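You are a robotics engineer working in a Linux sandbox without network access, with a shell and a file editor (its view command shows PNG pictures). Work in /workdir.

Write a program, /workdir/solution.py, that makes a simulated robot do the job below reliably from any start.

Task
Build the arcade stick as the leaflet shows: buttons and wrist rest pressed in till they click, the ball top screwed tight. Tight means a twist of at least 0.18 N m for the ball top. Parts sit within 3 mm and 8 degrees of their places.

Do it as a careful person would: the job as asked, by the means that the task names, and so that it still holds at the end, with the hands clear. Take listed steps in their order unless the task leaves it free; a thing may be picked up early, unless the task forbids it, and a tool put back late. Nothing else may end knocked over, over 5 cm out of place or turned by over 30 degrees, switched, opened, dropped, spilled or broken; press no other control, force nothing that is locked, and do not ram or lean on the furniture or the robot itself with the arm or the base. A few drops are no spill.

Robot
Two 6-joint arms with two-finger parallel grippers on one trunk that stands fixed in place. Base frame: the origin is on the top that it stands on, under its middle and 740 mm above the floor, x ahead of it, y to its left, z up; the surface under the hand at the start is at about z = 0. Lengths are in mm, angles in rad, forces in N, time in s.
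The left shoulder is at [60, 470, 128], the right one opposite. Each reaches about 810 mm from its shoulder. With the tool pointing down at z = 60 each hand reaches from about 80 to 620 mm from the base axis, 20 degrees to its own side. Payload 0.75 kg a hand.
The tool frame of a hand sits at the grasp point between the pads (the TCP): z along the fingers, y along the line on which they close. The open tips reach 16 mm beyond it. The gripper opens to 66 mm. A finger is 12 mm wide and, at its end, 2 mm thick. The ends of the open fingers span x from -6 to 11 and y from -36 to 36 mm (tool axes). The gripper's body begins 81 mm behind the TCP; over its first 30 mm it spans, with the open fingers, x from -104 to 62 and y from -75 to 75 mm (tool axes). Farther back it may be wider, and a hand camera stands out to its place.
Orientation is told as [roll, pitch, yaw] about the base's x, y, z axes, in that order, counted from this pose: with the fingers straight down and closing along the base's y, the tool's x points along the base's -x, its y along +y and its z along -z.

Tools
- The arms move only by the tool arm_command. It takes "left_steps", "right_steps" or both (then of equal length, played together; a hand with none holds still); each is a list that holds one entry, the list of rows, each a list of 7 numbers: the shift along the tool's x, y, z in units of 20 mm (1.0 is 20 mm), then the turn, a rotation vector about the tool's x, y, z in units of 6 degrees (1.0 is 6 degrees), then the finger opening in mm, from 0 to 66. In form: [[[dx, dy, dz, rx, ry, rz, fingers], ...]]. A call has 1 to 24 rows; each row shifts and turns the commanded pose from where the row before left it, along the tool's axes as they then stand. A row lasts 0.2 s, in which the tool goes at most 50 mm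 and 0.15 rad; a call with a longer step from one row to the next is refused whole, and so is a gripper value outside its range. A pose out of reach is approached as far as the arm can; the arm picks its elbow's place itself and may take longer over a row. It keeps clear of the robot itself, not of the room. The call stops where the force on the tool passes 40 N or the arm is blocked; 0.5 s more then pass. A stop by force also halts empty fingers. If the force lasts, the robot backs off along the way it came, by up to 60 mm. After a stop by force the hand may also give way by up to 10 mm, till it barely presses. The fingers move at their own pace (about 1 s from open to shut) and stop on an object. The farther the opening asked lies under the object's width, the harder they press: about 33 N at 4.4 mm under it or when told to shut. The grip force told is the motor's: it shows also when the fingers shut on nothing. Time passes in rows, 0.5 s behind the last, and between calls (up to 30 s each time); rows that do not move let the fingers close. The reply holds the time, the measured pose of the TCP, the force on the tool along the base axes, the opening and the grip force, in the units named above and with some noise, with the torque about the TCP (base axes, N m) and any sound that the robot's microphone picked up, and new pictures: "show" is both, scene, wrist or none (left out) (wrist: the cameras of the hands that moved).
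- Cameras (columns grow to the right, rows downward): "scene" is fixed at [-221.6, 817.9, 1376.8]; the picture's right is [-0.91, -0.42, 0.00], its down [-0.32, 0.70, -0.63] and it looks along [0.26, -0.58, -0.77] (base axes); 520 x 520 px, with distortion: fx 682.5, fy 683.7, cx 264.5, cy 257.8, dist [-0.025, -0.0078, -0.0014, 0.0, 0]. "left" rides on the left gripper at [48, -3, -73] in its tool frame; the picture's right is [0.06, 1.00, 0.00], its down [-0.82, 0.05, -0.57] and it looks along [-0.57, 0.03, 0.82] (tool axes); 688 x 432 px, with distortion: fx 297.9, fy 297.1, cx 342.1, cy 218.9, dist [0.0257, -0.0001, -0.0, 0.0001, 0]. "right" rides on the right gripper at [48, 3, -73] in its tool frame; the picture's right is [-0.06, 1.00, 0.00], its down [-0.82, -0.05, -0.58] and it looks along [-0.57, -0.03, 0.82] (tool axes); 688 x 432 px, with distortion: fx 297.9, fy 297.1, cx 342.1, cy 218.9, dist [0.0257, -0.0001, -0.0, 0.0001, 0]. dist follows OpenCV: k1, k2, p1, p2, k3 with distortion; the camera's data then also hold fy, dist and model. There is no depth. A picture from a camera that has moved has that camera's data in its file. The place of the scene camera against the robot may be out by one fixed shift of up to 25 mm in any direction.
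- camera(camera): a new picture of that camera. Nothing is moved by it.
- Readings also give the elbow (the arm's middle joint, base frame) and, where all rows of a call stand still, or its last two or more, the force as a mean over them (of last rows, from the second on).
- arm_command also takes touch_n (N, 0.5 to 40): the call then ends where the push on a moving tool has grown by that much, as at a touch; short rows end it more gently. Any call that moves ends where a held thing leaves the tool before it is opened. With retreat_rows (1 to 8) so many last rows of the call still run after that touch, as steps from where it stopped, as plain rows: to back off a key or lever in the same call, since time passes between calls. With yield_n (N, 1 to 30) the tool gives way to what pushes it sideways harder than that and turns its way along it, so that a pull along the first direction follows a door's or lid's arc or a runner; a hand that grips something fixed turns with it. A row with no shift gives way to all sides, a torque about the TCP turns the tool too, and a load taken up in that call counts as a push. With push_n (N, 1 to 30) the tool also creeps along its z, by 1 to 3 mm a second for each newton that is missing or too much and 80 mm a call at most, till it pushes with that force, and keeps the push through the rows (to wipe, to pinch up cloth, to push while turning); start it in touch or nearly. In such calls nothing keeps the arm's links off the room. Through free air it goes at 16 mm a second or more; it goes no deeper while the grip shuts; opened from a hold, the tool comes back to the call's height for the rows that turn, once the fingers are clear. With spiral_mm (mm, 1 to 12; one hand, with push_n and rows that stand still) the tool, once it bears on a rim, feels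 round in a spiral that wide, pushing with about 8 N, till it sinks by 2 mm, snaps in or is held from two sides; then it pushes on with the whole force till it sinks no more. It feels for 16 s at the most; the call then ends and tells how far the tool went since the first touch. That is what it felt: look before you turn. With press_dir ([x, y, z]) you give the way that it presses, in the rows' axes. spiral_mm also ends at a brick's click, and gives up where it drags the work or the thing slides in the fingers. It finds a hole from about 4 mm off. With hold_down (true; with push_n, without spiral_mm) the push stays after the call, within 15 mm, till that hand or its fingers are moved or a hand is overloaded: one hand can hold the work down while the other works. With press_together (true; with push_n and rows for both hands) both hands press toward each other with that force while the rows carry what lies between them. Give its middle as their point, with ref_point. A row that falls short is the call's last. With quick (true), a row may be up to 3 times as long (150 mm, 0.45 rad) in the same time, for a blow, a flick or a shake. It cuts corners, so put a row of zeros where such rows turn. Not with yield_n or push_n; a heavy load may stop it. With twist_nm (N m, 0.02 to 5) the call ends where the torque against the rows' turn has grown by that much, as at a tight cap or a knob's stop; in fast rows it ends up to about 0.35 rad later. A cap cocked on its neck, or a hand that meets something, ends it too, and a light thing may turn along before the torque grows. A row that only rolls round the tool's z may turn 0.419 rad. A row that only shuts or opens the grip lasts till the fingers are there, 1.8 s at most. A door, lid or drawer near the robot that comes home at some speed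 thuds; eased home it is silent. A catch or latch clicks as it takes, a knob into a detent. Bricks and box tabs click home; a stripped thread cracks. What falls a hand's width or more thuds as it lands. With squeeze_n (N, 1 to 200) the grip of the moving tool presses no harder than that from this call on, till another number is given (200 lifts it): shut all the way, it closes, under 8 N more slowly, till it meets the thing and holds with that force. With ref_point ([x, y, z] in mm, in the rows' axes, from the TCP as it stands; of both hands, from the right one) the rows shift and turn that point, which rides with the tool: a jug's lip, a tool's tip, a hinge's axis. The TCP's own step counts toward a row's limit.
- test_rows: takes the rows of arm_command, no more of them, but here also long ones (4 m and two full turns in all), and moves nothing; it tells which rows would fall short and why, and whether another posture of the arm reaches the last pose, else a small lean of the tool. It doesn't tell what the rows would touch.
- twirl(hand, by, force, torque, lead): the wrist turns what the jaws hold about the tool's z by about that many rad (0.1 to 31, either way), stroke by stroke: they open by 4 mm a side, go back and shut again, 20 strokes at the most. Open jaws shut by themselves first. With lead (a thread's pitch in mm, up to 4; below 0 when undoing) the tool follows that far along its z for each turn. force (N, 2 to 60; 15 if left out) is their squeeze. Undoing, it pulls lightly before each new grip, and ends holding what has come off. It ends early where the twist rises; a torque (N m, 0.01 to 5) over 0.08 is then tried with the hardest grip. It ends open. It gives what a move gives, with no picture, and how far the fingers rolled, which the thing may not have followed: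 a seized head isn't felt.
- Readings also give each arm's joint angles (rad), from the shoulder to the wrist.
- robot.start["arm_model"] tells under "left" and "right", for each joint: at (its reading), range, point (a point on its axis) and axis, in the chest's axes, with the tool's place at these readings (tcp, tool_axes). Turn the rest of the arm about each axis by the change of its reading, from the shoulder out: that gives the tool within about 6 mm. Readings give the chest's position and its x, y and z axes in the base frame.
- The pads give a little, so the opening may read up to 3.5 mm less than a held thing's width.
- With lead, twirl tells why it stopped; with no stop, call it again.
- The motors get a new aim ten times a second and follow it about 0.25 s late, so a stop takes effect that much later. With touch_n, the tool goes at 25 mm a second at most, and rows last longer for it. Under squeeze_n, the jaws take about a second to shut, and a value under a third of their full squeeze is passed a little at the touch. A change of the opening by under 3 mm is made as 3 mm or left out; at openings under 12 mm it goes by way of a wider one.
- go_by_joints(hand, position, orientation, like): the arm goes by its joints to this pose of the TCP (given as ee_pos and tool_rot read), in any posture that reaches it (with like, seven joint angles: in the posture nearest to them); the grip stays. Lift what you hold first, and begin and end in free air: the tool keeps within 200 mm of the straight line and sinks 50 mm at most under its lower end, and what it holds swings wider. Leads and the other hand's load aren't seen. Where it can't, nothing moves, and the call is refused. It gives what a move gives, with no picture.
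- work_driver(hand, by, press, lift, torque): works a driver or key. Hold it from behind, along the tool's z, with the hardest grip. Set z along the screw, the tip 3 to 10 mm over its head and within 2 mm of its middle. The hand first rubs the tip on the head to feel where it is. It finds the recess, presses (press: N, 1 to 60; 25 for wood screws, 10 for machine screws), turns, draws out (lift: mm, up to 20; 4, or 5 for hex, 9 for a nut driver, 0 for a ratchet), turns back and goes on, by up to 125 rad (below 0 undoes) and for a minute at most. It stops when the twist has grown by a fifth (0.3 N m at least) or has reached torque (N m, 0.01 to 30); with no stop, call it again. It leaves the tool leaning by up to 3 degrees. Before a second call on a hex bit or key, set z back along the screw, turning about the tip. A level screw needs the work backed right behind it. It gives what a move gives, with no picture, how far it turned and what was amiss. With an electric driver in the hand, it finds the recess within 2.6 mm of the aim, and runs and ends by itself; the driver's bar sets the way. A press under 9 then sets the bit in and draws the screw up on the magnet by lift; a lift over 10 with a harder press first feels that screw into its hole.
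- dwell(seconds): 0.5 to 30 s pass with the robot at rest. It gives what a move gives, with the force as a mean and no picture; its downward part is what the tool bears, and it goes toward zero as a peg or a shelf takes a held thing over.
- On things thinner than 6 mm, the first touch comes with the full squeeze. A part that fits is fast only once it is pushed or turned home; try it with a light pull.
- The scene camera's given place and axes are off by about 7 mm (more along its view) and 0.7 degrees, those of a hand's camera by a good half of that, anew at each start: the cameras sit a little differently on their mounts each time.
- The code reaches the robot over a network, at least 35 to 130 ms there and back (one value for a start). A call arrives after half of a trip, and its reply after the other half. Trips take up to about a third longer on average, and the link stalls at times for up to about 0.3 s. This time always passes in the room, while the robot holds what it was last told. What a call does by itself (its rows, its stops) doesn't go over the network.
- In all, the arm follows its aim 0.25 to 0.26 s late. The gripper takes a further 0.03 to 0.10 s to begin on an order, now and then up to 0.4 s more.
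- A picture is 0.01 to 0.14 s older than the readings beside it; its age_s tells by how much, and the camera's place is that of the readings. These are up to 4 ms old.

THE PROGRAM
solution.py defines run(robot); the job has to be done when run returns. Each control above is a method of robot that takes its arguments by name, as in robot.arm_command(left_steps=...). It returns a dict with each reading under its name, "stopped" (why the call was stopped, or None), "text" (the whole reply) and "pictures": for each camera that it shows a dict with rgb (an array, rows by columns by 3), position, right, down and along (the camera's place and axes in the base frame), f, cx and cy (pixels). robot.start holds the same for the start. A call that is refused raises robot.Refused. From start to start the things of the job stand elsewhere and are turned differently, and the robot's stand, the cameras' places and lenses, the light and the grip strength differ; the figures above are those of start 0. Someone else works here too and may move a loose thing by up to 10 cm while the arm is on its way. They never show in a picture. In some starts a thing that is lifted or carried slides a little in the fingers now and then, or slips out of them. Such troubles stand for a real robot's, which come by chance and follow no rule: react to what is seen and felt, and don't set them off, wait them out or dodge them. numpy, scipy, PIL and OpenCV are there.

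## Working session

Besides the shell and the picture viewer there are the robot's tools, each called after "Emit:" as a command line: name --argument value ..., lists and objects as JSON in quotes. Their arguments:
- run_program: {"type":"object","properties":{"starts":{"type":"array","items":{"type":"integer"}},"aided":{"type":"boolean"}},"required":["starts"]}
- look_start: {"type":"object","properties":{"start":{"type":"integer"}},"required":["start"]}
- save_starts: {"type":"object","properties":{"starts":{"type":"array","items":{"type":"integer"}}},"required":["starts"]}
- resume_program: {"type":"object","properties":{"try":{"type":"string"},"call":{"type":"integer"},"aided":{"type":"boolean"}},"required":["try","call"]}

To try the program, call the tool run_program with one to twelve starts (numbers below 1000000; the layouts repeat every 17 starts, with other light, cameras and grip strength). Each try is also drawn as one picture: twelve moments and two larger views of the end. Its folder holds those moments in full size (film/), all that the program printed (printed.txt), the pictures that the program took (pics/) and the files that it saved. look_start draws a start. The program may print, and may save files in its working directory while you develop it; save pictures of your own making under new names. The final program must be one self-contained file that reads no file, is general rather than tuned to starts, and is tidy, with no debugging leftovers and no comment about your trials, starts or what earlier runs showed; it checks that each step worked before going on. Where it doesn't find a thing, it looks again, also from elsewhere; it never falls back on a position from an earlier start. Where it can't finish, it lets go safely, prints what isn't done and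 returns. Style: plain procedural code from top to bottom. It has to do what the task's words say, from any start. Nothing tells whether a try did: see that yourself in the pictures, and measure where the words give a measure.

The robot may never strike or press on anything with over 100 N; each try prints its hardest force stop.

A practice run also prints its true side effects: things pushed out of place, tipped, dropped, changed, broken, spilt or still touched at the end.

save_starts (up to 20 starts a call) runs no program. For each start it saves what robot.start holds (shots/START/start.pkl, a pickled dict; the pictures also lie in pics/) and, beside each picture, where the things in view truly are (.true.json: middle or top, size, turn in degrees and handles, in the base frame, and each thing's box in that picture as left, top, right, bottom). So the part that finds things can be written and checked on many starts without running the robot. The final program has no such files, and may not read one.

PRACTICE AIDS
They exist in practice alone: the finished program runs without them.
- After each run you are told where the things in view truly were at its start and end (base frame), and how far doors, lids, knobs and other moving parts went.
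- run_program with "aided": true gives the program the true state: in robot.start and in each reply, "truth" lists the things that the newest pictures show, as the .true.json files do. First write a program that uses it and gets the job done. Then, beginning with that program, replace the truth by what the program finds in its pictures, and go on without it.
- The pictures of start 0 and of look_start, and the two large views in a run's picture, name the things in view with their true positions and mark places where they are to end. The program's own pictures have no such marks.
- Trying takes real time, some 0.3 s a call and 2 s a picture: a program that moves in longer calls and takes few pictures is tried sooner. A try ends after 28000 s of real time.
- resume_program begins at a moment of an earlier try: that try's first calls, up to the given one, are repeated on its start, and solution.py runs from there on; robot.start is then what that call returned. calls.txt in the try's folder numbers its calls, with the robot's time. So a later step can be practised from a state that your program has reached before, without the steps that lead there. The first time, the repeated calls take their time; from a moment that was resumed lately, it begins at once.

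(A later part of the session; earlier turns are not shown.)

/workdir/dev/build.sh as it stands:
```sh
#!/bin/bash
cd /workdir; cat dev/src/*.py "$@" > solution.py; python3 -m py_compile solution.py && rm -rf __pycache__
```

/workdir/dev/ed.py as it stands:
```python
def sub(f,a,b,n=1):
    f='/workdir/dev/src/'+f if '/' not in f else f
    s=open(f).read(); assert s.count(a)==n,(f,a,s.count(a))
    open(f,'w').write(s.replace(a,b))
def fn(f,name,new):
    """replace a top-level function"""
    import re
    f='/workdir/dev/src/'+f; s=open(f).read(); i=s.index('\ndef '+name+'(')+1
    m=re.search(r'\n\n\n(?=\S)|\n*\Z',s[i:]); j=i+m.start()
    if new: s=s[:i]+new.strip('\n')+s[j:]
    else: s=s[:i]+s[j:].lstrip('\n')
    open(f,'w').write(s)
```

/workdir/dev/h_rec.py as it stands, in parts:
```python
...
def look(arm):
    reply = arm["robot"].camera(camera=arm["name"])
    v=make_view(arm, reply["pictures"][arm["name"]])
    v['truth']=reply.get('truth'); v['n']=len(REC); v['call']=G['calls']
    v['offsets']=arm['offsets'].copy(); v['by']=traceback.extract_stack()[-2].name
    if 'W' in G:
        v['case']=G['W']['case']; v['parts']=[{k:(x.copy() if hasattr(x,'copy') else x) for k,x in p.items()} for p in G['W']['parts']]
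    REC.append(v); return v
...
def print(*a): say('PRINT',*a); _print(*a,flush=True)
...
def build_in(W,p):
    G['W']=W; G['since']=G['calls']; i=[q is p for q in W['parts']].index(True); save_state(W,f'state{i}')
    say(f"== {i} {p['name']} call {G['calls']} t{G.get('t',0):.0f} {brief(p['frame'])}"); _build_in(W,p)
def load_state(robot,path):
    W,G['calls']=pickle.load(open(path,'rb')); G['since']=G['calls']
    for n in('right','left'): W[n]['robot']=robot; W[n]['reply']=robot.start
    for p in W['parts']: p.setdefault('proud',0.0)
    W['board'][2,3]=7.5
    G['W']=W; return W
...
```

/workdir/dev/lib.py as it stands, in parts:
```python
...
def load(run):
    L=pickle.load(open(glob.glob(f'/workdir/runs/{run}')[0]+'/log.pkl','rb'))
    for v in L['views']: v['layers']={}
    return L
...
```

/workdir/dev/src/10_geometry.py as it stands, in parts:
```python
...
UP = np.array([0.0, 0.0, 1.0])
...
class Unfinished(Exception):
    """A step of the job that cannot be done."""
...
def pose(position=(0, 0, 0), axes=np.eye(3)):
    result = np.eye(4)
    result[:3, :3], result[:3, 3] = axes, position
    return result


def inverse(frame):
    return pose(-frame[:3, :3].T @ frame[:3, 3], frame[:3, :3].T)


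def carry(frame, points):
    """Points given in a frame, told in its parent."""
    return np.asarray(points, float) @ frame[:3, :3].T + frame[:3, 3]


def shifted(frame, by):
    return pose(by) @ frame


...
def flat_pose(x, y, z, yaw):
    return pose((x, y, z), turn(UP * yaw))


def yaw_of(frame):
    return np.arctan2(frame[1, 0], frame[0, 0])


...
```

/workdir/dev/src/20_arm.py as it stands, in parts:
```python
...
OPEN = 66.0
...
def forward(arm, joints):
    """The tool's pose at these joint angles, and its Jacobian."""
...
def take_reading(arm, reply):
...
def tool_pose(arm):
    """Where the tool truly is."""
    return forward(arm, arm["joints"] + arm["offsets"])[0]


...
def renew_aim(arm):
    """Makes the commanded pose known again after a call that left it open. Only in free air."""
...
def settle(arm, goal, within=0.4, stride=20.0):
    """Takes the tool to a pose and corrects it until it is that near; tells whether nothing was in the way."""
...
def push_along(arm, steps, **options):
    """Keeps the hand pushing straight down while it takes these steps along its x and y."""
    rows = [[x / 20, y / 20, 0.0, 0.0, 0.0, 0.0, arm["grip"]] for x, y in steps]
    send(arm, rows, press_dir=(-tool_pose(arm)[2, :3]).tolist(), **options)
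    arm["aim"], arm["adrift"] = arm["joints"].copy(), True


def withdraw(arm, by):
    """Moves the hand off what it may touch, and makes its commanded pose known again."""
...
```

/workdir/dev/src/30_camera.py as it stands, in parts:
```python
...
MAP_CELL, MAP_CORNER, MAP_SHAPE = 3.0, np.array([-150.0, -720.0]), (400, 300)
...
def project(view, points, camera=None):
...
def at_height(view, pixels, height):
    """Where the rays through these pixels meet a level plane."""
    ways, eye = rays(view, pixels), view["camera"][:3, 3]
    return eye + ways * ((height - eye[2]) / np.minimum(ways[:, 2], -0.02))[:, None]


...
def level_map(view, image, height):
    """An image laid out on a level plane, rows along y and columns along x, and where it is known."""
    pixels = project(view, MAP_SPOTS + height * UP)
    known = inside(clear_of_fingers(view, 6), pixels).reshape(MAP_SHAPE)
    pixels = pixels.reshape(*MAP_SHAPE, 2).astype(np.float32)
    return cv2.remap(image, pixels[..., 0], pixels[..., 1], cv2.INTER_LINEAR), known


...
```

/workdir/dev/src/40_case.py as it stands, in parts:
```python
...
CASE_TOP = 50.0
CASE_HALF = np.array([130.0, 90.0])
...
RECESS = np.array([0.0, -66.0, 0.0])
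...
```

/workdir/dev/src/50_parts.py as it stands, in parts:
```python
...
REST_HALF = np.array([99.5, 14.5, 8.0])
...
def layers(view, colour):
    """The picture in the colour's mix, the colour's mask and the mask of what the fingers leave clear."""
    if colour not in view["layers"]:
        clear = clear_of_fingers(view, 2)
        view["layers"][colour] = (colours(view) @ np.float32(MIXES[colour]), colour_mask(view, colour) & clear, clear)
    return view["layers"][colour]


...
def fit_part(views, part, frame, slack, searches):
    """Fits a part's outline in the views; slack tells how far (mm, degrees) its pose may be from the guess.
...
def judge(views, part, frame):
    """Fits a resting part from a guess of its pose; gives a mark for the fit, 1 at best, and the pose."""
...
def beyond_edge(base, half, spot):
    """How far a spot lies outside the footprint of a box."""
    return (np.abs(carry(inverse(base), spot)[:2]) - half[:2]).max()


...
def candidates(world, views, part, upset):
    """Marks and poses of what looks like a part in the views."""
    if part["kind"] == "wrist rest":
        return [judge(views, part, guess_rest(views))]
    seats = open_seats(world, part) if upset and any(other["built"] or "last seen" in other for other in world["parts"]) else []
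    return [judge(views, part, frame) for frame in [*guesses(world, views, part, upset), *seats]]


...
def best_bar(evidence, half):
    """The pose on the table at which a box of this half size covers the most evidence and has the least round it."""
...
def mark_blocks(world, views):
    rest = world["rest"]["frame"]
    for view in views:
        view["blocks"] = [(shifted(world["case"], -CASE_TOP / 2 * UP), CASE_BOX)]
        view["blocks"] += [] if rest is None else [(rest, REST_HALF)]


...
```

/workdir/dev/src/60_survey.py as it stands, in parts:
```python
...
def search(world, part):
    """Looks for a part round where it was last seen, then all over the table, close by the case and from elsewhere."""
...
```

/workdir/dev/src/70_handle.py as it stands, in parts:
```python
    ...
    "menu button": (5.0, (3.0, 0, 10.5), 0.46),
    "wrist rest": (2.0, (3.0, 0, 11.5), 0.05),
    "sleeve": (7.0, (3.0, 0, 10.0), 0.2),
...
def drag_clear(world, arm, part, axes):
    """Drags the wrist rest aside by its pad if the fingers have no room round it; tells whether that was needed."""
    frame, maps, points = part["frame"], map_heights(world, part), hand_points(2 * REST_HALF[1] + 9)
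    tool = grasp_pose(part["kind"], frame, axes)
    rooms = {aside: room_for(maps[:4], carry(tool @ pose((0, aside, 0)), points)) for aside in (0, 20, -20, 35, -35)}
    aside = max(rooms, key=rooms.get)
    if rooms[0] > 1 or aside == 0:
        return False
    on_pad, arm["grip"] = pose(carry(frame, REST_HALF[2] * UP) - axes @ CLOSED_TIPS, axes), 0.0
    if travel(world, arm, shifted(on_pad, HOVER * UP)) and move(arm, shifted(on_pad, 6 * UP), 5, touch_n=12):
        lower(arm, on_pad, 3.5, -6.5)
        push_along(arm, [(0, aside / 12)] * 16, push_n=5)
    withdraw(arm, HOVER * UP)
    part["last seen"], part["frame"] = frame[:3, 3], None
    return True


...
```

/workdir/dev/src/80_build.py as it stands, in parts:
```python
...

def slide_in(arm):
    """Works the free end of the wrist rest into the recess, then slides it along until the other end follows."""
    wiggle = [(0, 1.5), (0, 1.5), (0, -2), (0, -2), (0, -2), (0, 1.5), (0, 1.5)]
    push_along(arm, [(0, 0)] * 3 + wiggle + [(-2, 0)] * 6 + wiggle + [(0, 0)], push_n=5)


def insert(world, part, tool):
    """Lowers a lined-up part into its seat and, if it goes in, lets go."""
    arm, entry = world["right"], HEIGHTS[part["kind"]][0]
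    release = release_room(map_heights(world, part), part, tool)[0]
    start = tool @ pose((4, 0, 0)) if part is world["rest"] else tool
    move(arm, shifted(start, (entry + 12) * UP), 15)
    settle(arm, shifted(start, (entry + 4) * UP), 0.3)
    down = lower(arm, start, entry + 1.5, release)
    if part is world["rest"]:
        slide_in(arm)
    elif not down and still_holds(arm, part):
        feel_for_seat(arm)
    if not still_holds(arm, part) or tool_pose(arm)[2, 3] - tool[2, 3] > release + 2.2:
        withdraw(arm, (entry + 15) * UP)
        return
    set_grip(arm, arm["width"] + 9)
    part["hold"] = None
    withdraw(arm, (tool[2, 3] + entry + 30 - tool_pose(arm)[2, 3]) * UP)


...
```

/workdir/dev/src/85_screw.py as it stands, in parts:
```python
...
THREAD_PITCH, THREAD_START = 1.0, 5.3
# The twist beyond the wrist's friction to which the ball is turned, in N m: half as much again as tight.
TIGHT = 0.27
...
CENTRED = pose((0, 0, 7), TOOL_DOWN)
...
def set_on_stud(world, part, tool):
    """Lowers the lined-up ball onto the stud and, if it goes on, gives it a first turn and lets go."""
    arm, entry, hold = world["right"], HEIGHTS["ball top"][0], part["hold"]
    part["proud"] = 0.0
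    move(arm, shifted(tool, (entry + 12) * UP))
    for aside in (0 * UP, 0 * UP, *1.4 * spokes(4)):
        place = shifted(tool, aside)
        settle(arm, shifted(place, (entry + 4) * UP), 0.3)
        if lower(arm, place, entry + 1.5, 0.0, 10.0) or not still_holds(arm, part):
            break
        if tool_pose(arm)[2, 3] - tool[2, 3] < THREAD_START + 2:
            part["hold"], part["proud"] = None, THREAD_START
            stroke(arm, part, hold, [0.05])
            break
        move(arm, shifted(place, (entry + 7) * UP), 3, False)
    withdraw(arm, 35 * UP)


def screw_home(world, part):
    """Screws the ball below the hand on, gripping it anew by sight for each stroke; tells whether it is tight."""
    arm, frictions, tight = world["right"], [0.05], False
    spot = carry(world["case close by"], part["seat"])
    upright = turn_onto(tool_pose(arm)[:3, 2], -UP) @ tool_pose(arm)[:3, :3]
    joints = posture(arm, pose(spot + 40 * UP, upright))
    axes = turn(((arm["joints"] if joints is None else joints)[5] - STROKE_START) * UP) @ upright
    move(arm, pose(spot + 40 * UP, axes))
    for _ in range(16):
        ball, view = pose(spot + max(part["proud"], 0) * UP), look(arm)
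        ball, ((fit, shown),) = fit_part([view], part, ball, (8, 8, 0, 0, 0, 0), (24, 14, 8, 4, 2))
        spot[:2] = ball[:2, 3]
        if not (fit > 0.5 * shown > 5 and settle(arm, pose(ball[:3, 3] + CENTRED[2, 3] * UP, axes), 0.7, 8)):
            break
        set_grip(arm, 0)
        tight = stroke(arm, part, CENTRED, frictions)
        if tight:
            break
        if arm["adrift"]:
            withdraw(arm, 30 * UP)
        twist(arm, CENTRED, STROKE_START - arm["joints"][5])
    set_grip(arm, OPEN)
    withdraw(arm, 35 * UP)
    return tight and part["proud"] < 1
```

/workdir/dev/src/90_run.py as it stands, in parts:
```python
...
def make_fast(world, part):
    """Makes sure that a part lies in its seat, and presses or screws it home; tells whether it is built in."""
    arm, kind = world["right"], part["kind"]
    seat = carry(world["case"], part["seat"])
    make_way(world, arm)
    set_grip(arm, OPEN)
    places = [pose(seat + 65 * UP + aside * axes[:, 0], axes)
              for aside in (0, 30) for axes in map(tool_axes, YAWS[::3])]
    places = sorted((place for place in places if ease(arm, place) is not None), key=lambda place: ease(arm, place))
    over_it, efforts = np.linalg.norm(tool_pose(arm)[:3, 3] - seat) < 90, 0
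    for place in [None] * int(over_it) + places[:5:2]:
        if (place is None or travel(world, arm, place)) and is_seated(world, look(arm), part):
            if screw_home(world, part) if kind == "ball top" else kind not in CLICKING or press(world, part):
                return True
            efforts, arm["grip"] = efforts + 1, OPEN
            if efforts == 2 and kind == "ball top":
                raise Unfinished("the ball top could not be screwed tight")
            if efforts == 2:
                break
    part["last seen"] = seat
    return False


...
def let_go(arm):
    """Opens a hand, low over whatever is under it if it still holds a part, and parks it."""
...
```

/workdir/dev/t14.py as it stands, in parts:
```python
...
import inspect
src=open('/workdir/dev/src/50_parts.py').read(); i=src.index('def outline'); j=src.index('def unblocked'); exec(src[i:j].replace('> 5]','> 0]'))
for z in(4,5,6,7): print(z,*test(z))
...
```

View /tmp/a.png

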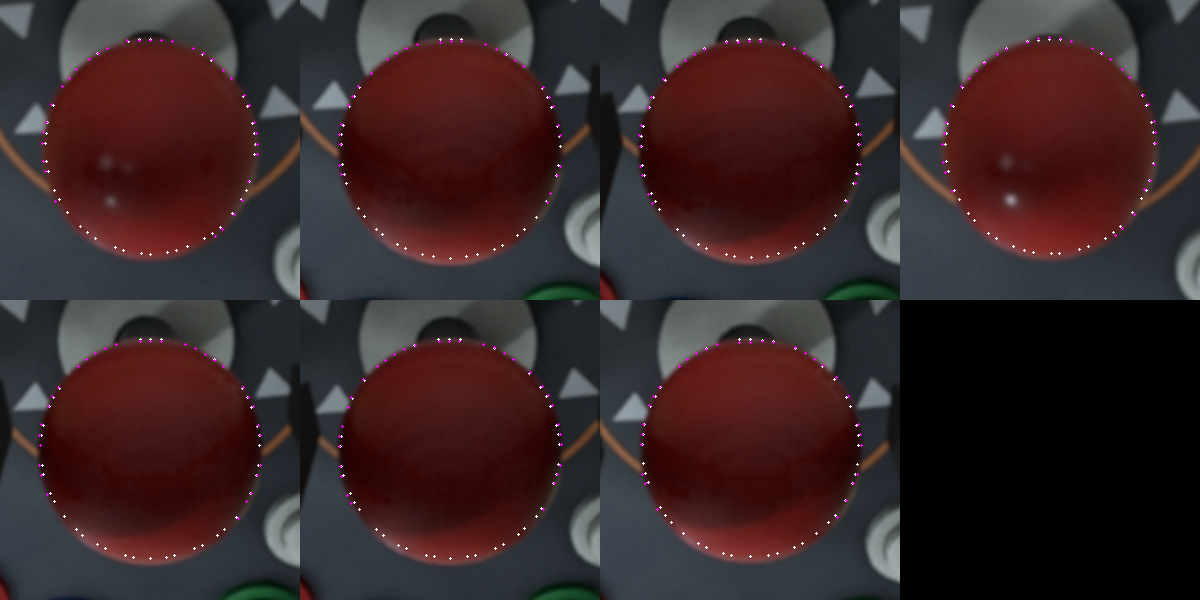

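View /tmp/b.png

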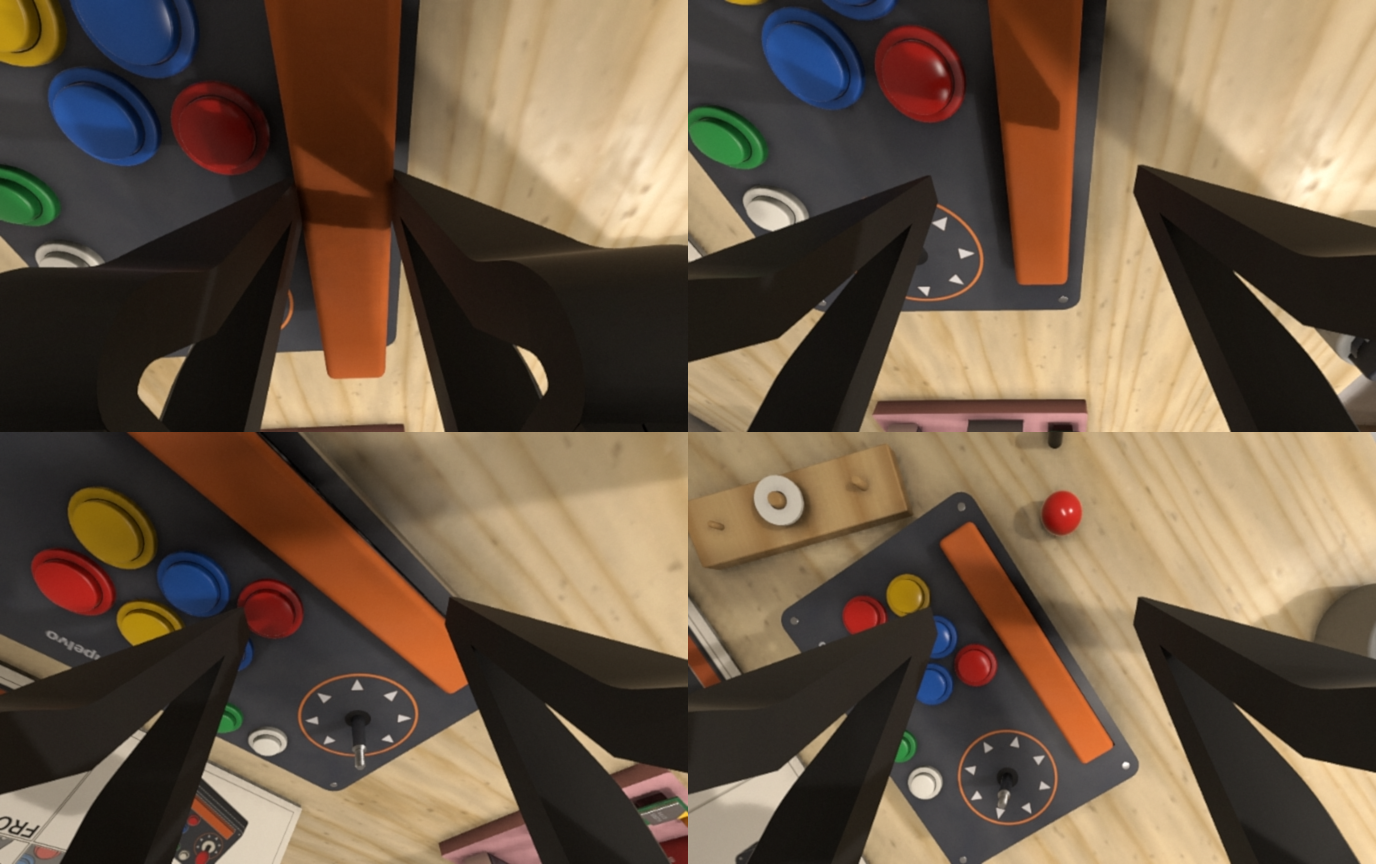

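```bash
cd /workdir; cat > /tmp/a.py <<'E'
exec(open('/workdir/dev/lib.py').read())
for r in sorted(glob.glob('/workdir/runs/0[34]*/log.pkl')):
    name=r.split('/')[-2]
    try: L=load(name)
    except Exception as e: continue
    M=L.get('moves') or []
    for i,m in enumerate(M):
        if 'slide_in' in m['by'] and 'slide_in' not in M[i-1]['by']:
            arm=L['arms']['right']
            j=i
            while 'slide_in' in M[j+1]['by']: j+=1
            t0=forward(arm,m['q0']+arm['offsets'])[0]; t1=forward(arm,M[j]['q1']+arm['offsets'])[0]; t2=forward(arm,M[j+1]['q1']+arm['offsets'])[0]
            after=[v for v in L['views'] if v['call']>m['call']][:1]
            s=''
            if after and after[0]['truth']:
                T={t['name']:t for t in after[0]['truth']}
                if 'wrist rest' in T and 'arcade stick case' in T:
                    c=T['arcade stick case']; C=flat_pose(*c['centre'][:2],50,np.radians(c['yaw']))
                    s=f"rest {carry(inverse(C),T['wrist rest']['centre'])-RECESS} tilt {T['wrist rest']['tilt']}"
            print(name,'z0',round(t0[2,3],1),'moved',(inverse(t0)@t1)[:3,3],'F',t1[:3,:3].T@M[j]['F'],'F0',M[i-1]['F'],'jump',(inverse(t1)@t2)[:3,3],s,'yaw',round(np.degrees(yaw_of(t0))))
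E
python3 /tmp/a.py
```

```text
031_start102 z0 69.7 moved [-3.6 -0.2  0.8] F [ 5.  -0.8 -4.9] F0 [ 0.1  0.5 13.7] jump [ 0.6  0.4 -0.1] rest [-0.8 -0.2  5. ] tilt 0 yaw -174
031_start108 z0 68.1 moved [-5.3 -0.5  0.5] F [ 6.4  2.5 -5.7] F0 [ 0.3  1.2 10.2] jump [-1.4  1.1  0.3] rest [-0.4  0.9  5. ] tilt 0 yaw -88
031_start111 z0 68.3 moved [-4.2 -0.1  0.6] F [ 6.5  3.6 -4.8] F0 [-2.  -2.8  4. ] jump [-1.9  1.3  0.7] rest [0.5 0.9 5. ] tilt 0 yaw 86
036_start120 z0 74.4 moved [-5.1  0.6  1.8] F [ 4.2  2.  -1.9] F0 [-1.5  1.   9.3] jump [ -5.5  -1.8 -22.8] rest [-14.1   3.2  29. ] tilt 2 yaw -89
036_start120 z0 69.7 moved [-3.5  0.3  1.1] F [11.4  4.1 -5.9] F0 [-0.5 -0.3 11.7] jump [-3.2  0.7  0.3] rest [-0.1  1.   5. ] tilt 0 yaw -89
036_start121 z0 67.5 moved [-6.3 -0.5  0.8] F [ 7.2  4.1 -4.7] F0 [0.5 0.5 9.2] jump [-1.9  0.6  0.1] rest [ 0.2 -0.   5. ] tilt 0 yaw -92
036_start127 z0 68.5 moved [-3.8  1.   0.5] F [ 7.8 -4.2 -5.8] F0 [-0.8 -0.5 14.3] jump [-4.3 -0.6  1.6] rest [-0.9 -1.2  5. ] tilt 0 yaw 4
036_start132 z0 67.1 moved [-5.4 -0.4  0.8] F [10.   3.5 -4.6] F0 [0. 0. 9.] jump [-1.9  1.1  0.3] rest [ 0.2 -0.   5. ] tilt 0 yaw -91
036_start133 z0 70.2 moved [-6.2  1.   2.8] F [ 6.4  2.6 -4.2] F0 [-1.7 -1.8  9.9] jump [-1.2  1.4 -0.1] rest [ 0.3 -0.   5. ] tilt 0 yaw -93
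036_start135 z0 68.7 moved [-0.9 -0.4  0.4] F [13.4  2.9 -5.6] F0 [-1.1 -0.2 11.7] jump [-6.1  2.1 -0.3] rest [-0.9  0.2  5. ] tilt 0 yaw -98
038_start121 z0 70.7 moved [-4.6 -0.8  0.9] F [12.1  4.3 -5.4] F0 [-0.7 -3.3  6. ] jump [-5.3  1.3 -0.8] rest [ 0.2 -0.   5. ] tilt 0 yaw -92
040_start138 z0 70.2 moved [-4.8 -0.2  0.8] F [ 9.2  2.5 -3.7] F0 [-1.  -1.  10.2] jump [-3.7  0.4 -0.2] rest [ 0.2 -0.   5. ] tilt 0 yaw -92
040_start139 z0 72.0 moved [-2.9 -2.3  3. ] F [12.8  5.9 -5.9] F0 [-2.4 -1.8  9.8] jump [-5.4  0.7 -0.8] rest [0. 0. 5.] tilt 0 yaw -89
040_start141 z0 71.1 moved [-5.   0.1  0.2] F [ 6.9 -4.3 -5.2] F0 [-1.4 -2.6  4.7] jump [ 0.1  0.1 -0. ] rest [ 0.5 -0.1  5. ] tilt 0 yaw -169
040_start143 z0 70.2 moved [-5.9  0.8  2.6] F [ 6.3  2.5 -4.7] F0 [0.3 2.  8.5] jump [ 0.1 -0.1 -0.1] rest [0. 0. 5.] tilt 0 yaw -89
041_start144 z0 70.0 moved [-6.4  1.   2.3] F [ 5.3 -1.6 -6.8] F0 [-1.4 -1.6 10.1] jump [-3.6 -1.2  0.8] rest [ 0.2 -0.3  5. ] tilt 0 yaw 4
041_start147 z0 68.9 moved [-5.4  0.4  1.1] F [ 6.7  2.7 -3.2] F0 [0.4 0.9 8.2] jump [ 0.1  0.  -0.1] rest [0. 0. 5.] tilt 0 yaw -90
041_start148 z0 70.1 moved [-3.  -0.2  1.1] F [15.  -0.6 -5.6] F0 [ 0.5 -0.9 13.1] jump [ 0.1 -0.  -0.1] rest [-0.4 -0.1  5. ] tilt 0 yaw -109
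041_start151 z0 69.8 moved [-0.9 -0.7  0.3] F [12.6  4.6 -4.1] F0 [ 0.  -0.1 12.3] jump [-4.6 -0.3 -1.4] rest [1.3 1.  5. ] tilt 0 yaw -92
042_start153 z0 70.3 moved [-3.4  0.4  1. ] F [ 6.  -2.8 -4.5] F0 [-2.3 -1.5 14.1] jump [ 0.1 -0.1 -0.2] rest [ 0.2 -0.3  5. ] tilt 0 yaw -174
042_start162 z0 70.4 moved [-4.2 -0.1  0.9] F [10.   4.7 -4.8] F0 [-1.5 -0.4  4.5] jump [-7.5  1.8  2.5] rest [0.5 0.9 5. ] tilt 0 yaw 86
042_start163 z0 70.7 moved [-5.5  2.   2.4] F [ 6.3 -2.2 -6.7] F0 [-0.9 -1.7 15.4] jump [ 0.2 -0.1 -0.1] rest [-0.9 -0.3  5. ] tilt 0 yaw 7
042_start166 z0 66.8 moved [-1.9 -0.4  0.2] F [15.   7.  -3.4] F0 [ 0.1 -0.8  3.8] jump [-6.6  2.2 -1. ] rest [6.2 0.1 6. ] tilt 1 yaw -91
```

```bash
cd /workdir; cp -r dev/src /tmp/src_042; cat > /tmp/e.py <<'E'
exec(open('/workdir/dev/ed.py').read())
sub('50_parts.py','''        return [judge(views, part, guess_rest(views))]
''','''        return [judge(views, part, frame) for floor in (0.0, CASE_TOP) for frame in [guess_rest(views, floor)]
                if (beyond_edge(world["case"], CASE_HALF, frame[:3, 3]) < 0) == (floor > 0)]
''')
fn('50_parts.py','guess_rest','''
def guess_rest(views, floor):
    """The likeliest pose of the wrist rest on a floor of this height."""
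    seen, known = np.zeros((2, *MAP_SHAPE), np.float32)
    for view in views:
        mask, clear = level_map(view, layers(view, "orange")[1].astype(np.float32), floor + 13.0)
        seen, known = seen + mask * clear, known + clear
    return shifted(best_bar((seen - 0.3 * known) / (known + 0.2), REST_HALF), floor * UP)
''')
sub('70_handle.py','"wrist rest": (2.0, (3.0, 0, 11.5), 0.05)','"wrist rest": (2.7, (3.0, 0, 11.5), 0.05)')
sub('70_handle.py','if rooms[0] > 1 or aside == 0:','if rooms[0] > 1 or aside == 0 or frame[2, 3] > CASE_TOP:')
sub('85_screw.py','''        ball, view = pose(spot + max(part["proud"], 0) * UP), look(arm)
        ball, ((fit, shown),) = fit_part([view], part, ball, (8, 8, 0, 0, 0, 0), (24, 14, 8, 4, 2))
        spot[:2] = ball[:2, 3]
        if not (fit > 0.5 * shown > 5 and settle(arm, pose(ball[:3, 3] + CENTRED[2, 3] * UP, axes), 0.7, 8)):
            break
''','''        middle = see_ball(look(arm), part, spot + max(part["proud"], 0) * UP)
        if middle is None or not settle(arm, pose(middle + CENTRED[2, 3] * UP, axes), 0.7, 8):
            break
        spot[:2] = middle[:2]
''')
sub('85_screw.py','''def screw_home(world, part):''','''def see_ball(view, part, middle):
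    """The middle of the ball on the lever, whose height is known, as a view shows it; None if it is not seen."""
    ball, ((fit, shown),) = fit_part([view], part, pose(middle), (8, 8, 3, 0, 0, 0), (24, 14, 8, 4, 2))
    return at_height(view, project(view, ball[:3, 3]), middle[2])[0] if fit > 0.3 * shown > 3 else None


def screw_home(world, part):''')
sub('90_run.py','''            if efforts == 2 and kind == "ball top":
                raise Unfinished("the ball top could not be screwed tight")
            if efforts == 2:
                break
    part["last seen"] = seat
''','''            if efforts == 2 and kind != "ball top":
                break
    part["last seen"] = seat
''')
E
python3 /tmp/e.py; cat > /tmp/a.py <<'E'
exec(open('/workdir/dev/lib.py').read())
for r in sorted(glob.glob('/workdir/runs/04*/log.pkl')):
    name=r.split('/')[-2]; L=load(name); out=[]
    for v in L['views']:
        if v['by']=='screw_home':
            p=v['parts'][11]; m=carry(v['case'],p['seat'])+max(p['proud'],0)*UP
            b0,((f0,s0),)=fit_part([v],p,pose(m),(8,8,0,0,0,0),(24,14,8,4,2))
            b,((fit,shown),)=fit_part([v],p,pose(m),(8,8,3,0,0,0),(24,14,8,4,2))
            c=see_ball(v,p,m)
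            out.append(f"{f0}/{fit}:{b[2,3]-m[2]:.1f}:{np.linalg.norm(c-b0[:3,3]):.1f}")
    print(name,' '.join(out))
L=load('042_start166')
for a,b in((54,56),(56,74),(74,91)):
    V=L['views'][a:b]; v=V[0]
    W=dict(case=v['case'],parts=v['parts'],clutter=L['clutter'],board=L['board']); W['rest']=W['parts'][8]; W['rest']['frame']=None
    mark_blocks(W,V)
    print([(round(m,2),f[:3,3],round(np.degrees(yaw_of(f)))) for m,f in candidates(W,V,W['rest'],False)], carry(v['case'],W['rest']['seat']))
E
python3 /tmp/a.py
```

```text
040_start138 31/47:1.9:0.3 27/43:1.4:0.3 29/43:1.4:0.3 25/41:1.3:0.2 23/44:1.5:0.3 23/44:1.6:0.3 28/44:1.3:0.2 31/42:1.1:0.2
040_start139 29/48:2.2:0.3 24/45:1.6:0.3 25/42:1.8:0.5 22/45:1.9:0.4 25/43:1.8:0.5 21/44:1.9:0.4 21/45:1.9:0.4 33/43:1.3:0.3
040_start141 31/46:1.7:0.2 22/45:1.3:0.3 21/45:1.4:0.3 25/46:1.4:0.4 24/45:1.5:0.3 20/45:1.6:0.4 22/47:1.5:0.3 39/44:0.7:0.1
040_start143 45/47:0.9:0.1 38/44:0.8:0.2 33/44:0.9:0.2 37/44:0.9:0.1 31/45:1.0:0.2 32/46:1.0:0.2 35/44:0.9:0.2 45/45:0.4:0.1
041_start144 36/43:0.9:0.1 29/40:1.1:0.2 22/42:1.8:0.5 25/40:1.5:0.4 23/42:1.5:0.4 21/42:1.9:0.5 28/39:1.1:0.2 29/40:0.9:0.2
041_start147 30/45:1.8:0.3 27/47:1.3:0.2 26/47:1.4:0.3 17/45:1.8:0.4 29/46:1.2:0.2 27/46:1.4:0.2 24/44:1.5:0.3 43/45:0.8:0.1
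041_start148 33/45:1.8:0.1 24/42:1.4:0.4 22/44:1.7:0.5 18/46:1.7:0.5 24/44:1.6:0.4 21/45:1.8:0.5 26/45:1.5:0.3 38/45:1.0:0.1
041_start151 29/47:1.6:0.3 19/44:1.4:0.3 23/42:1.4:0.3 20/43:1.3:0.3 25/44:1.5:0.4 18/44:1.5:0.4 17/45:1.6:0.4 40/44:0.5:0.1
042_start153 25/46:2.4:0.5 25/43:2.0:0.6 20/45:1.9:0.6 26/45:2.3:0.4 28/44:1.8:0.5 23/45:1.9:0.6 19/43:2.1:0.5
042_start162 38/48:1.2:0.2 28/45:1.3:0.3 27/45:1.3:0.3 25/44:1.4:0.4 25/46:1.2:0.3 33/44:1.0:0.2 26/45:1.4:0.3 29/43:1.1:0.2
042_start163 43/44:0.7:0.0 30/44:1.2:0.1 30/45:1.3:0.1 29/46:1.3:0.2 29/44:1.3:0.2 35/44:1.3:0.2 27/42:1.5:0.2 28/42:1.3:0.1
042_start166 
[(np.float64(0.85), array([ 256.4, -163.2,   58. ]), 89)] [ 256.4 -159.8   54. ]
[(np.float64(0.92), array([ 255.2, -163. ,   58. ]), 90)] [ 256.4 -159.8   54. ]
[(np.float64(0.92), array([ 256.1, -163.3,   58. ]), 89)] [ 256.4 -159.8   54. ]
```

```bash
cd /workdir; cat > /tmp/e.py <<'E'
exec(open('/workdir/dev/ed.py').read())
sub('85_screw.py','''    for _ in range(16):
        middle = see_ball''','''    while part["proud"] > -LOST_TURNS * THREAD_PITCH:
        middle = see_ball''')
sub('85_screw.py','''    withdraw(arm, 35 * UP)
    return tight and part["proud"] < 1''','''    withdraw(arm, 35 * UP)
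    if part["proud"] <= -LOST_TURNS * THREAD_PITCH and not tight:
        raise Unfinished("the ball top turns on without getting tight")
    return tight and part["proud"] < 1''')
sub('85_screw.py','''# The twist beyond the wrist's''','''# How many turns more than the thread has are tried.
LOST_TURNS = 10
# The twist beyond the wrist's''')
E
python3 /tmp/e.py; cat dev/src/85_screw.py | tail -32; cat > dev/h_x.py <<'E'
def experiment(robot):
    W=load_state(robot,'/workdir/runs/042_start166/state8.pkl')
    a=W['right']; take_reading(a,robot.start); a['adrift']=True; a['grip']=OPEN; renew_aim(a)
    p=W['rest']; p['frame']=None; p['last seen']=carry(W['case'],p['seat'])
    for part in W['parts'][8:9]:
        build_in(W,part); part["built"], part["frame"] = True, None
    for arm in (W['right'],W['left']): let_go(arm)
E
dev/build.sh dev/h_rec.py dev/h_x.py; sed -n '452,456p' runs/042_start166/calls.txt | cut -c1-150
```

```text
    """The middle of the ball on the lever, whose height is known, as a view shows it; None if it is not seen."""
    ball, ((fit, shown),) = fit_part([view], part, pose(middle), (8, 8, 3, 0, 0, 0), (24, 14, 8, 4, 2))
    return at_height(view, project(view, ball[:3, 3]), middle[2])[0] if fit > 0.3 * shown > 3 else None


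def screw_home(world, part):
    """Screws the ball below the hand on, gripping it anew by sight for each stroke; tells whether it is tight."""
    arm, frictions, tight = world["right"], [0.05], False
    spot = carry(world["case close by"], part["seat"])
    upright = turn_onto(tool_pose(arm)[:3, 2], -UP) @ tool_pose(arm)[:3, :3]
    joints = posture(arm, pose(spot + 40 * UP, upright))
    axes = turn(((arm["joints"] if joints is None else joints)[5] - STROKE_START) * UP) @ upright
    move(arm, pose(spot + 40 * UP, axes))
    while part["proud"] > -LOST_TURNS * THREAD_PITCH:
        middle = see_ball(look(arm), part, spot + max(part["proud"], 0) * UP)
        if middle is None or not settle(arm, pose(middle + CENTRED[2, 3] * UP, axes), 0.7, 8):
            break
        spot[:2] = middle[:2]
        set_grip(arm, 0)
        tight = stroke(arm, part, CENTRED, frictions)
        if tight:
            break
        if arm["adrift"]:
            withdraw(arm, 30 * UP)
        twist(arm, CENTRED, STROKE_START - arm["joints"][5])
    set_grip(arm, OPEN)
    withdraw(arm, 35 * UP)
    if part["proud"] <= -LOST_TURNS * THREAD_PITCH and not tight:
        raise Unfinished("the ball top turns on without getting tight")
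    return tight and part["proud"] < 1


452 677.8 s arm_command
453 678.8 s arm_command
454 681.4 s arm_command
455 683.4 s arm_command
456 683.5 s camera
```

```bash
cd /workdir; cat > /tmp/e.py <<'E'
exec(open('/workdir/dev/ed.py').read())
sub('85_screw.py','''    while part["proud"] > -LOST_TURNS * THREAD_PITCH:
''','''    for _ in range(16):
''')
sub('85_screw.py','part["proud"] <= -LOST_TURNS','part["proud"] < -LOST_TURNS')
E
python3 /tmp/e.py; dev/build.sh dev/h_rec.py dev/h_x.py
```

```text
(no output)
```

Emit:
resume_program --try "042_start166" --call 454 --aided true

```text
start 166: the program ran to its end; ended at 721 s after 28 calls; force stops 0; side effects: none; picture: runs/043_start166/film.png
truly, at the start (base frame, mm): arcade stick case middle [320.0, -164.0, 44.0], turned -91.0 degrees; lever sleeve middle [140.0, -302.0, 13.0], turned -141.0 degrees; dust disc middle [361.0, -377.0, 28.0], turned -108.0 degrees; arcade button middle [469.0, 75.0, 12.0], turned 67.0 degrees; arcade button middle [342.0, 66.0, 12.0], turned -96.0 degrees; arcade button middle [170.0, -136.0, 12.0], turned -159.0 degrees; arcade button middle [456.0, 5.0, 12.0], turned 75.0 degrees; arcade button middle [199.0, 26.0, 12.0], turned -104.0 degrees; arcade button middle [282.0, 16.0, 12.0], turned -17.0 degrees; menu button middle [99.0, 135.0, 12.0], turned 68.0 degrees; menu button middle [518.0, 164.0, 12.0], turned 127.0 degrees; wrist rest middle [457.0, -146.0, 8.0], turned -92.0 degrees; ball top middle [172.0, -244.0, 16.0], turned -23.0 degrees; solid state drive middle [325.0, 232.0, 54.0], turned -90.0 degrees; solid state drive middle [325.0, 275.0, 54.0], turned -90.0 degrees; processor middle [240.0, 255.0, 28.0], turned -90.0 degrees
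truly, at the end (base frame, mm): arcade stick case middle [320.0, -164.0, 44.0], turned -91.0 degrees; lever sleeve middle [140.0, -302.0, 13.0], turned -141.0 degrees; dust disc middle [361.0, -377.0, 28.0], turned -108.0 degrees; arcade button middle [336.0, -184.0, 46.0], turned 49.0 degrees; arcade button middle [311.0, -250.0, 46.0], turned -110.0 degrees; arcade button middle [348.0, -256.0, 46.0], turned -139.0 degrees; arcade button middle [298.0, -178.0, 46.0], turned 48.0 degrees; arcade button middle [311.0, -213.0, 46.0], turned -118.0 degrees; arcade button middle [349.0, -219.0, 46.0], turned -28.0 degrees; menu button middle [388.0, -120.0, 46.0], turned 6.0 degrees; menu button middle [387.0, -157.0, 46.0], turned 161.0 degrees; wrist rest middle [254.0, -163.0, 54.0], turned -91.0 degrees; ball top middle [172.0, -244.0, 16.0], turned -23.0 degrees; memory bar middle [285.0, 405.0, 31.0], turned -90.0 degrees; memory bar middle [285.0, 365.0, 31.0], turned -90.0 degrees; thumb nut middle [277.0, 318.0, 29.0], turned -90.0 degrees
```

```bash
cd /workdir; cat runs/043_start166/trace.txt; dev/build.sh dev/h_rec.py
```

```text
== 8 wrist rest call 398 t682 None
 402/v1 follow_case True
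 402/v1 search [ 256.4 -163.8   58. ]z[0.0, 0.0, 1.0]
 405/v2 see_case [-0.2  0.2  0.6] [-0.3 -0.4 -0. ]
 405/v2 is_seated True
   ! 419 arm_command heard: snap
 419/v2 press True
 419/v2 make_fast True
end 425 721.3 16
```

```bash
cd /workdir; cat > dev/h_x.py <<'E'
def experiment(robot):
    W=load_state(robot,'/workdir/runs/042_start166/state8.pkl')
    a=W['right']; take_reading(a,robot.start); a['adrift']=True; a['grip']=OPEN; renew_aim(a)
    p=W['rest']; p['frame']=None; p['last seen']=carry(W['case'],p['seat'])
    search(W,p)
    for part in W['parts'][8:12]:
        build_in(W,part); part["built"], part["frame"] = True, None
    for arm in (W['right'],W['left']): let_go(arm)
E
dev/build.sh dev/h_rec.py dev/h_x.py
```

```text
(no output)
```

Emit:
resume_program --try "042_start166" --call 426 --aided true

```text
start 166: the program ran to its end; ended at 1043 s after 251 calls; force stops 0; side effects: none; picture: runs/044_start166/film.png
truly, at the start (base frame, mm): arcade stick case middle [320.0, -164.0, 44.0], turned -91.0 degrees; lever sleeve middle [140.0, -302.0, 13.0], turned -141.0 degrees; dust disc middle [361.0, -377.0, 28.0], turned -108.0 degrees; arcade button middle [469.0, 75.0, 12.0], turned 67.0 degrees; arcade button middle [342.0, 66.0, 12.0], turned -96.0 degrees; arcade button middle [170.0, -136.0, 12.0], turned -159.0 degrees; arcade button middle [456.0, 5.0, 12.0], turned 75.0 degrees; arcade button middle [199.0, 26.0, 12.0], turned -104.0 degrees; arcade button middle [282.0, 16.0, 12.0], turned -17.0 degrees; menu button middle [99.0, 135.0, 12.0], turned 68.0 degrees; menu button middle [518.0, 164.0, 12.0], turned 127.0 degrees; wrist rest middle [457.0, -146.0, 8.0], turned -92.0 degrees; ball top middle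 [172.0, -244.0, 16.0], turned -23.0 degrees; solid state drive middle [325.0, 232.0, 54.0], turned -90.0 degrees; solid state drive middle [325.0, 275.0, 54.0], turned -90.0 degrees; processor middle [240.0, 255.0, 28.0], turned -90.0 degrees
truly, at the end (base frame, mm): arcade stick case middle [319.0, -165.0, 44.0], turned -91.0 degrees; lever sleeve middle [328.0, -87.0, 63.0], turned -170.0 degrees; dust disc middle [328.0, -87.0, 51.0], turned -75.0 degrees; arcade button middle [335.0, -185.0, 46.0], turned 49.0 degrees; arcade button middle [310.0, -251.0, 46.0], turned -110.0 degrees; arcade button middle [348.0, -256.0, 46.0], turned -138.0 degrees; arcade button middle [297.0, -178.0, 46.0], turned 49.0 degrees; arcade button middle [311.0, -214.0, 46.0], turned -118.0 degrees; arcade button middle [349.0, -219.0, 46.0], turned -27.0 degrees; menu button middle [387.0, -120.0, 46.0], turned 7.0 degrees; menu button middle [386.0, -157.0, 46.0], turned 162.0 degrees; wrist rest middle [253.0, -164.0, 54.0], turned -91.0 degrees; ball top middle [328.0, -87.0, 93.0], turned -1.0 degrees; memory bar middle [285.0, 405.0, 31.0], turned -90.0 degrees; memory bar middle [285.0, 365.0, 31.0], turned -90.0 degrees; thumb nut middle [277.0, 318.0, 29.0], turned -90.0 degrees
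```

```bash
cd /workdir; grep -v "twist" runs/044_start166/trace.txt; dev/build.sh dev/h_rec.py
```

```text
 402/v1 follow_case True
 402/v1 search [ 255.9 -165.4   58. ]z[0.0, 0.0, 1.0]
== 8 wrist rest call 402 t650 [ 255.9 -165.4   58. ]z[0.0, 0.0, 1.0]
 402/v1 plan_grasp right [ 0.  0. 89.] 43.00
 404/v2 look_closely [ 255.8 -170.    58. ]z[0.0, 0.0, 1.0]
 410/v2 pick True w27.8 [ 3.4  0.  12.9]z[0.0, 0.0, -1.0]
 414/v3 measure_hold [ 7.1 -0.  12.9]z[0.0, 0.0, -1.0]
 414/v3 see_case [-0.2 -0.   0.5] [-0.4 -0.5 -0. ]
 419/v3 lower False [ 0.2 -0.   3.9  0.2 -0.1  0. ] F[-1.3 -2.3  7.3]
 420/v3 slide_in [ 256.6 -148.8   70.4] F[-4.1 -6.3  4.1] w27.8 
 422/v3 install False
 423/v4 measure_hold [-2.2 -0.  12.9]z[0.0, 0.0, -1.0]
 423/v4 plan_setting [ 136.9 -121.9   21.3]z[-0.0, -0.0, -1.0]
 428/v4 lower True [ 0.7 -0.2 -0.1 -0.1  0.  -0.1] F[ 0.  -1.4  4.8]
 431/v4 plan_grasp right [ 0.  0. 60.] 49.00
 433/v5 look_closely [ 136.9 -122.7    8. ]z[-0.0, -0.0, 1.0]
 438/v5 pick True w26.7 [ 2.7  0.  13.1]z[0.0, 0.0, -1.0]
 442/v6 measure_hold [ 2.5  0.  13.1]z[0.0, 0.0, -1.0]
 442/v6 see_case [-0.2  0.1  0.9] [-0.4 -0.5 -0.1]
 450/v6 lower False [-0.2  0.1  3.8 -0.2  0.2  0.1] F[ 0.2 -0.1  6.6]
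 451/v6 slide_in [ 256.5 -158.    69.5] F[ -5.2 -11.5   5. ] w28.1 
 454/v6 install True
 456/v7 see_case [-0.2 -0.2  0.8] [-0.4 -0.5 -0.1]
 456/v7 is_seated True
   ! 467 arm_command heard: snap
 468/v7 press True
 468/v7 make_fast True
== 9 sleeve call 468 t744 [ 143.7 -299.9   12.4]z[0.0, 0.0, 1.0]
 468/v7 plan_grasp right [ 0.  9. 60.] 33.00
 468/v7 travel FAILED right [ 129.6 -324.5   79.3]z[-0.07, -0.13, -0.99]
 468/v7 travel FAILED right [ 139.4 -307.3   76.3]z[-0.07, -0.13, -0.99]
 470/v8 look_closely [ 143.3 -299.7   13.1]z[0.0, 0.0, 1.0]
 476/v8 pick True w11.9 [ 1.4  0.  16.2]z[0.15, 0.0, -0.99]
 479/v9 measure_hold [ 1.7 -0.  16.3]z[0.15, 0.0, -0.99]
 479/v9 see_case [ 0.2 -0.1  0.5] [-0.3 -0.4  0.1]
 497/v9 lower True [-0.7 -0.1  2.7  0.   0.1  0. ] F[1.2 1.  0.9]
 499/v9 install True
 501/v10 see_case [0.  0.1 0.2] [-0.2 -0.4  0.2]
 501/v10 is_seated True
 501/v10 make_fast True
== 10 dust disc call 501 t788 [ 365.  -374.5   28.8]z[0.0, 0.0, 1.0]
 501/v10 plan_grasp right [ 0.  0. 15.] 57.95
 503/v11 look_closely [ 364.3 -373.6   29.8]z[0.0, 0.0, 1.0]
 509/v11 pick True w35.9 [ 3.2  0.  10.8]z[-0.0, -0.0, -1.0]
 513/v12 measure_hold [ 3.3  0.1 10.5]z[0.02, -0.0, -1.0]
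 513/v12 see_case [ 0.1 -0.1  0.5] [-0.3 -0.4  0.1]
 534/v12 lower True [ 0.2 -0.1  7.8 -0.   0.  -0.1] F[1.2 1.3 1.7]
 536/v12 install True
 538/v13 see_case [ 0.  -0.1  0.5] [-0.3 -0.5  0.1]
 538/v13 is_seated True
 538/v13 make_fast True
== 11 ball top call 538 t836 [ 175.2 -241.3   15.8]z[0.0, 0.0, 1.0]
 538/v13 plan_grasp right [ 0.  0. 15.] 54.22
 541/v14 find_hole 0.00 None
 541/v14 look_closely [ 175.3 -241.3   15. ]z[0.0, 0.0, 1.0]
 546/v14 pick True w32.9 [-0.3  0.   5.8]z[0.0, -0.01, -1.0]
 549/v15 measure_hold [0.8 0.1 4.4]z[0.0, -0.01, -1.0]
 549/v15 find_hole 0.00 None
 551/v16 find_hole 1.4052074 [ 0.4  0.7 -0.5]
 553/v17 find_hole 1.524466 [ 0.4  0.7 -0.6]
 556/v18 find_hole 1.4981205 [ 0.4  0.7 -0.6]
 557/v18 inspect_ball True [0.8 0.1 4.4]z[0.01, -0.0, -1.0]
 559/v19 measure_hold [ 0.9 -0.   4.4]z[0.01, -0.0, -1.0]
 559/v19 see_case [-0.1  0.   0.4] [-0.3 -0.5  0.1]
 565/v19 lower False [-0.3 -0.3  6.7  0.  -0.2  0.2] F[-1.3 -1.7 10.4]
 567/v19 stroke False proud 4.96
 568/v19 install True
 570/v20 see_case [-0.4 -0.   0.1] [-0.2 -0.4 -0. ]
 570/v20 is_seated True
 581/v21 stroke False proud 4.21
 589/v22 stroke False proud 3.47
 597/v23 stroke False proud 2.72
 604/v24 stroke False proud 1.98
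 611/v25 stroke False proud 1.23
 621/v26 stroke False proud 0.49
 627/v27 stroke False proud -0.26
   ! 632 arm_command stopped in row 14 (right hand): the torque grew by the amount asked; the commanded pose is now the measured one
 639/v28 stroke True proud -0.77
 642/v28 screw_home True
 642/v28 make_fast True
end 648 1043.2 166
```

```bash
cd /workdir; cat > /tmp/e.py <<'E'
exec(open('/workdir/dev/ed.py').read())
fn('80_build.py','slide_in','''
def slide_in(arm):
    """Works the free end of the wrist rest into the recess, then slides it along until the recess's end stops it."""
    wiggle, start = [(0, 1.5), (0, 1.5), (0, -2), (0, -2), (0, -2), (0, 1.5), (0, 1.5)], tool_pose(arm)
    push_along(arm, [(0, 0)] * 3 + wiggle + [(-2, 0)] * 3, push_n=5)
    for slid in range(6, 24, 3):
        if slid + (inverse(start) @ tool_pose(arm))[0, 3] < 8:
            push_along(arm, [(-1.5, 0)] * 2, push_n=5)
        else:
            break
    push_along(arm, wiggle + [(0, 0)], push_n=5)
''')
sub('80_build.py','''        if slid + (inverse(start) @ tool_pose(arm))[0, 3] < 8:
            push_along(arm, [(-1.5, 0)] * 2, push_n=5)
        else:
            break
''','''        if slid + (inverse(start) @ tool_pose(arm))[0, 3] > 8:
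            break
        push_along(arm, [(-1.5, 0)] * 2, push_n=5)
''')
sub('80_build.py','tool @ pose((4, 0, 0))','tool @ pose((7, 0, 0))')
E
python3 /tmp/e.py; dev/build.sh dev/h_rec.py
```

```text
(no output)
```

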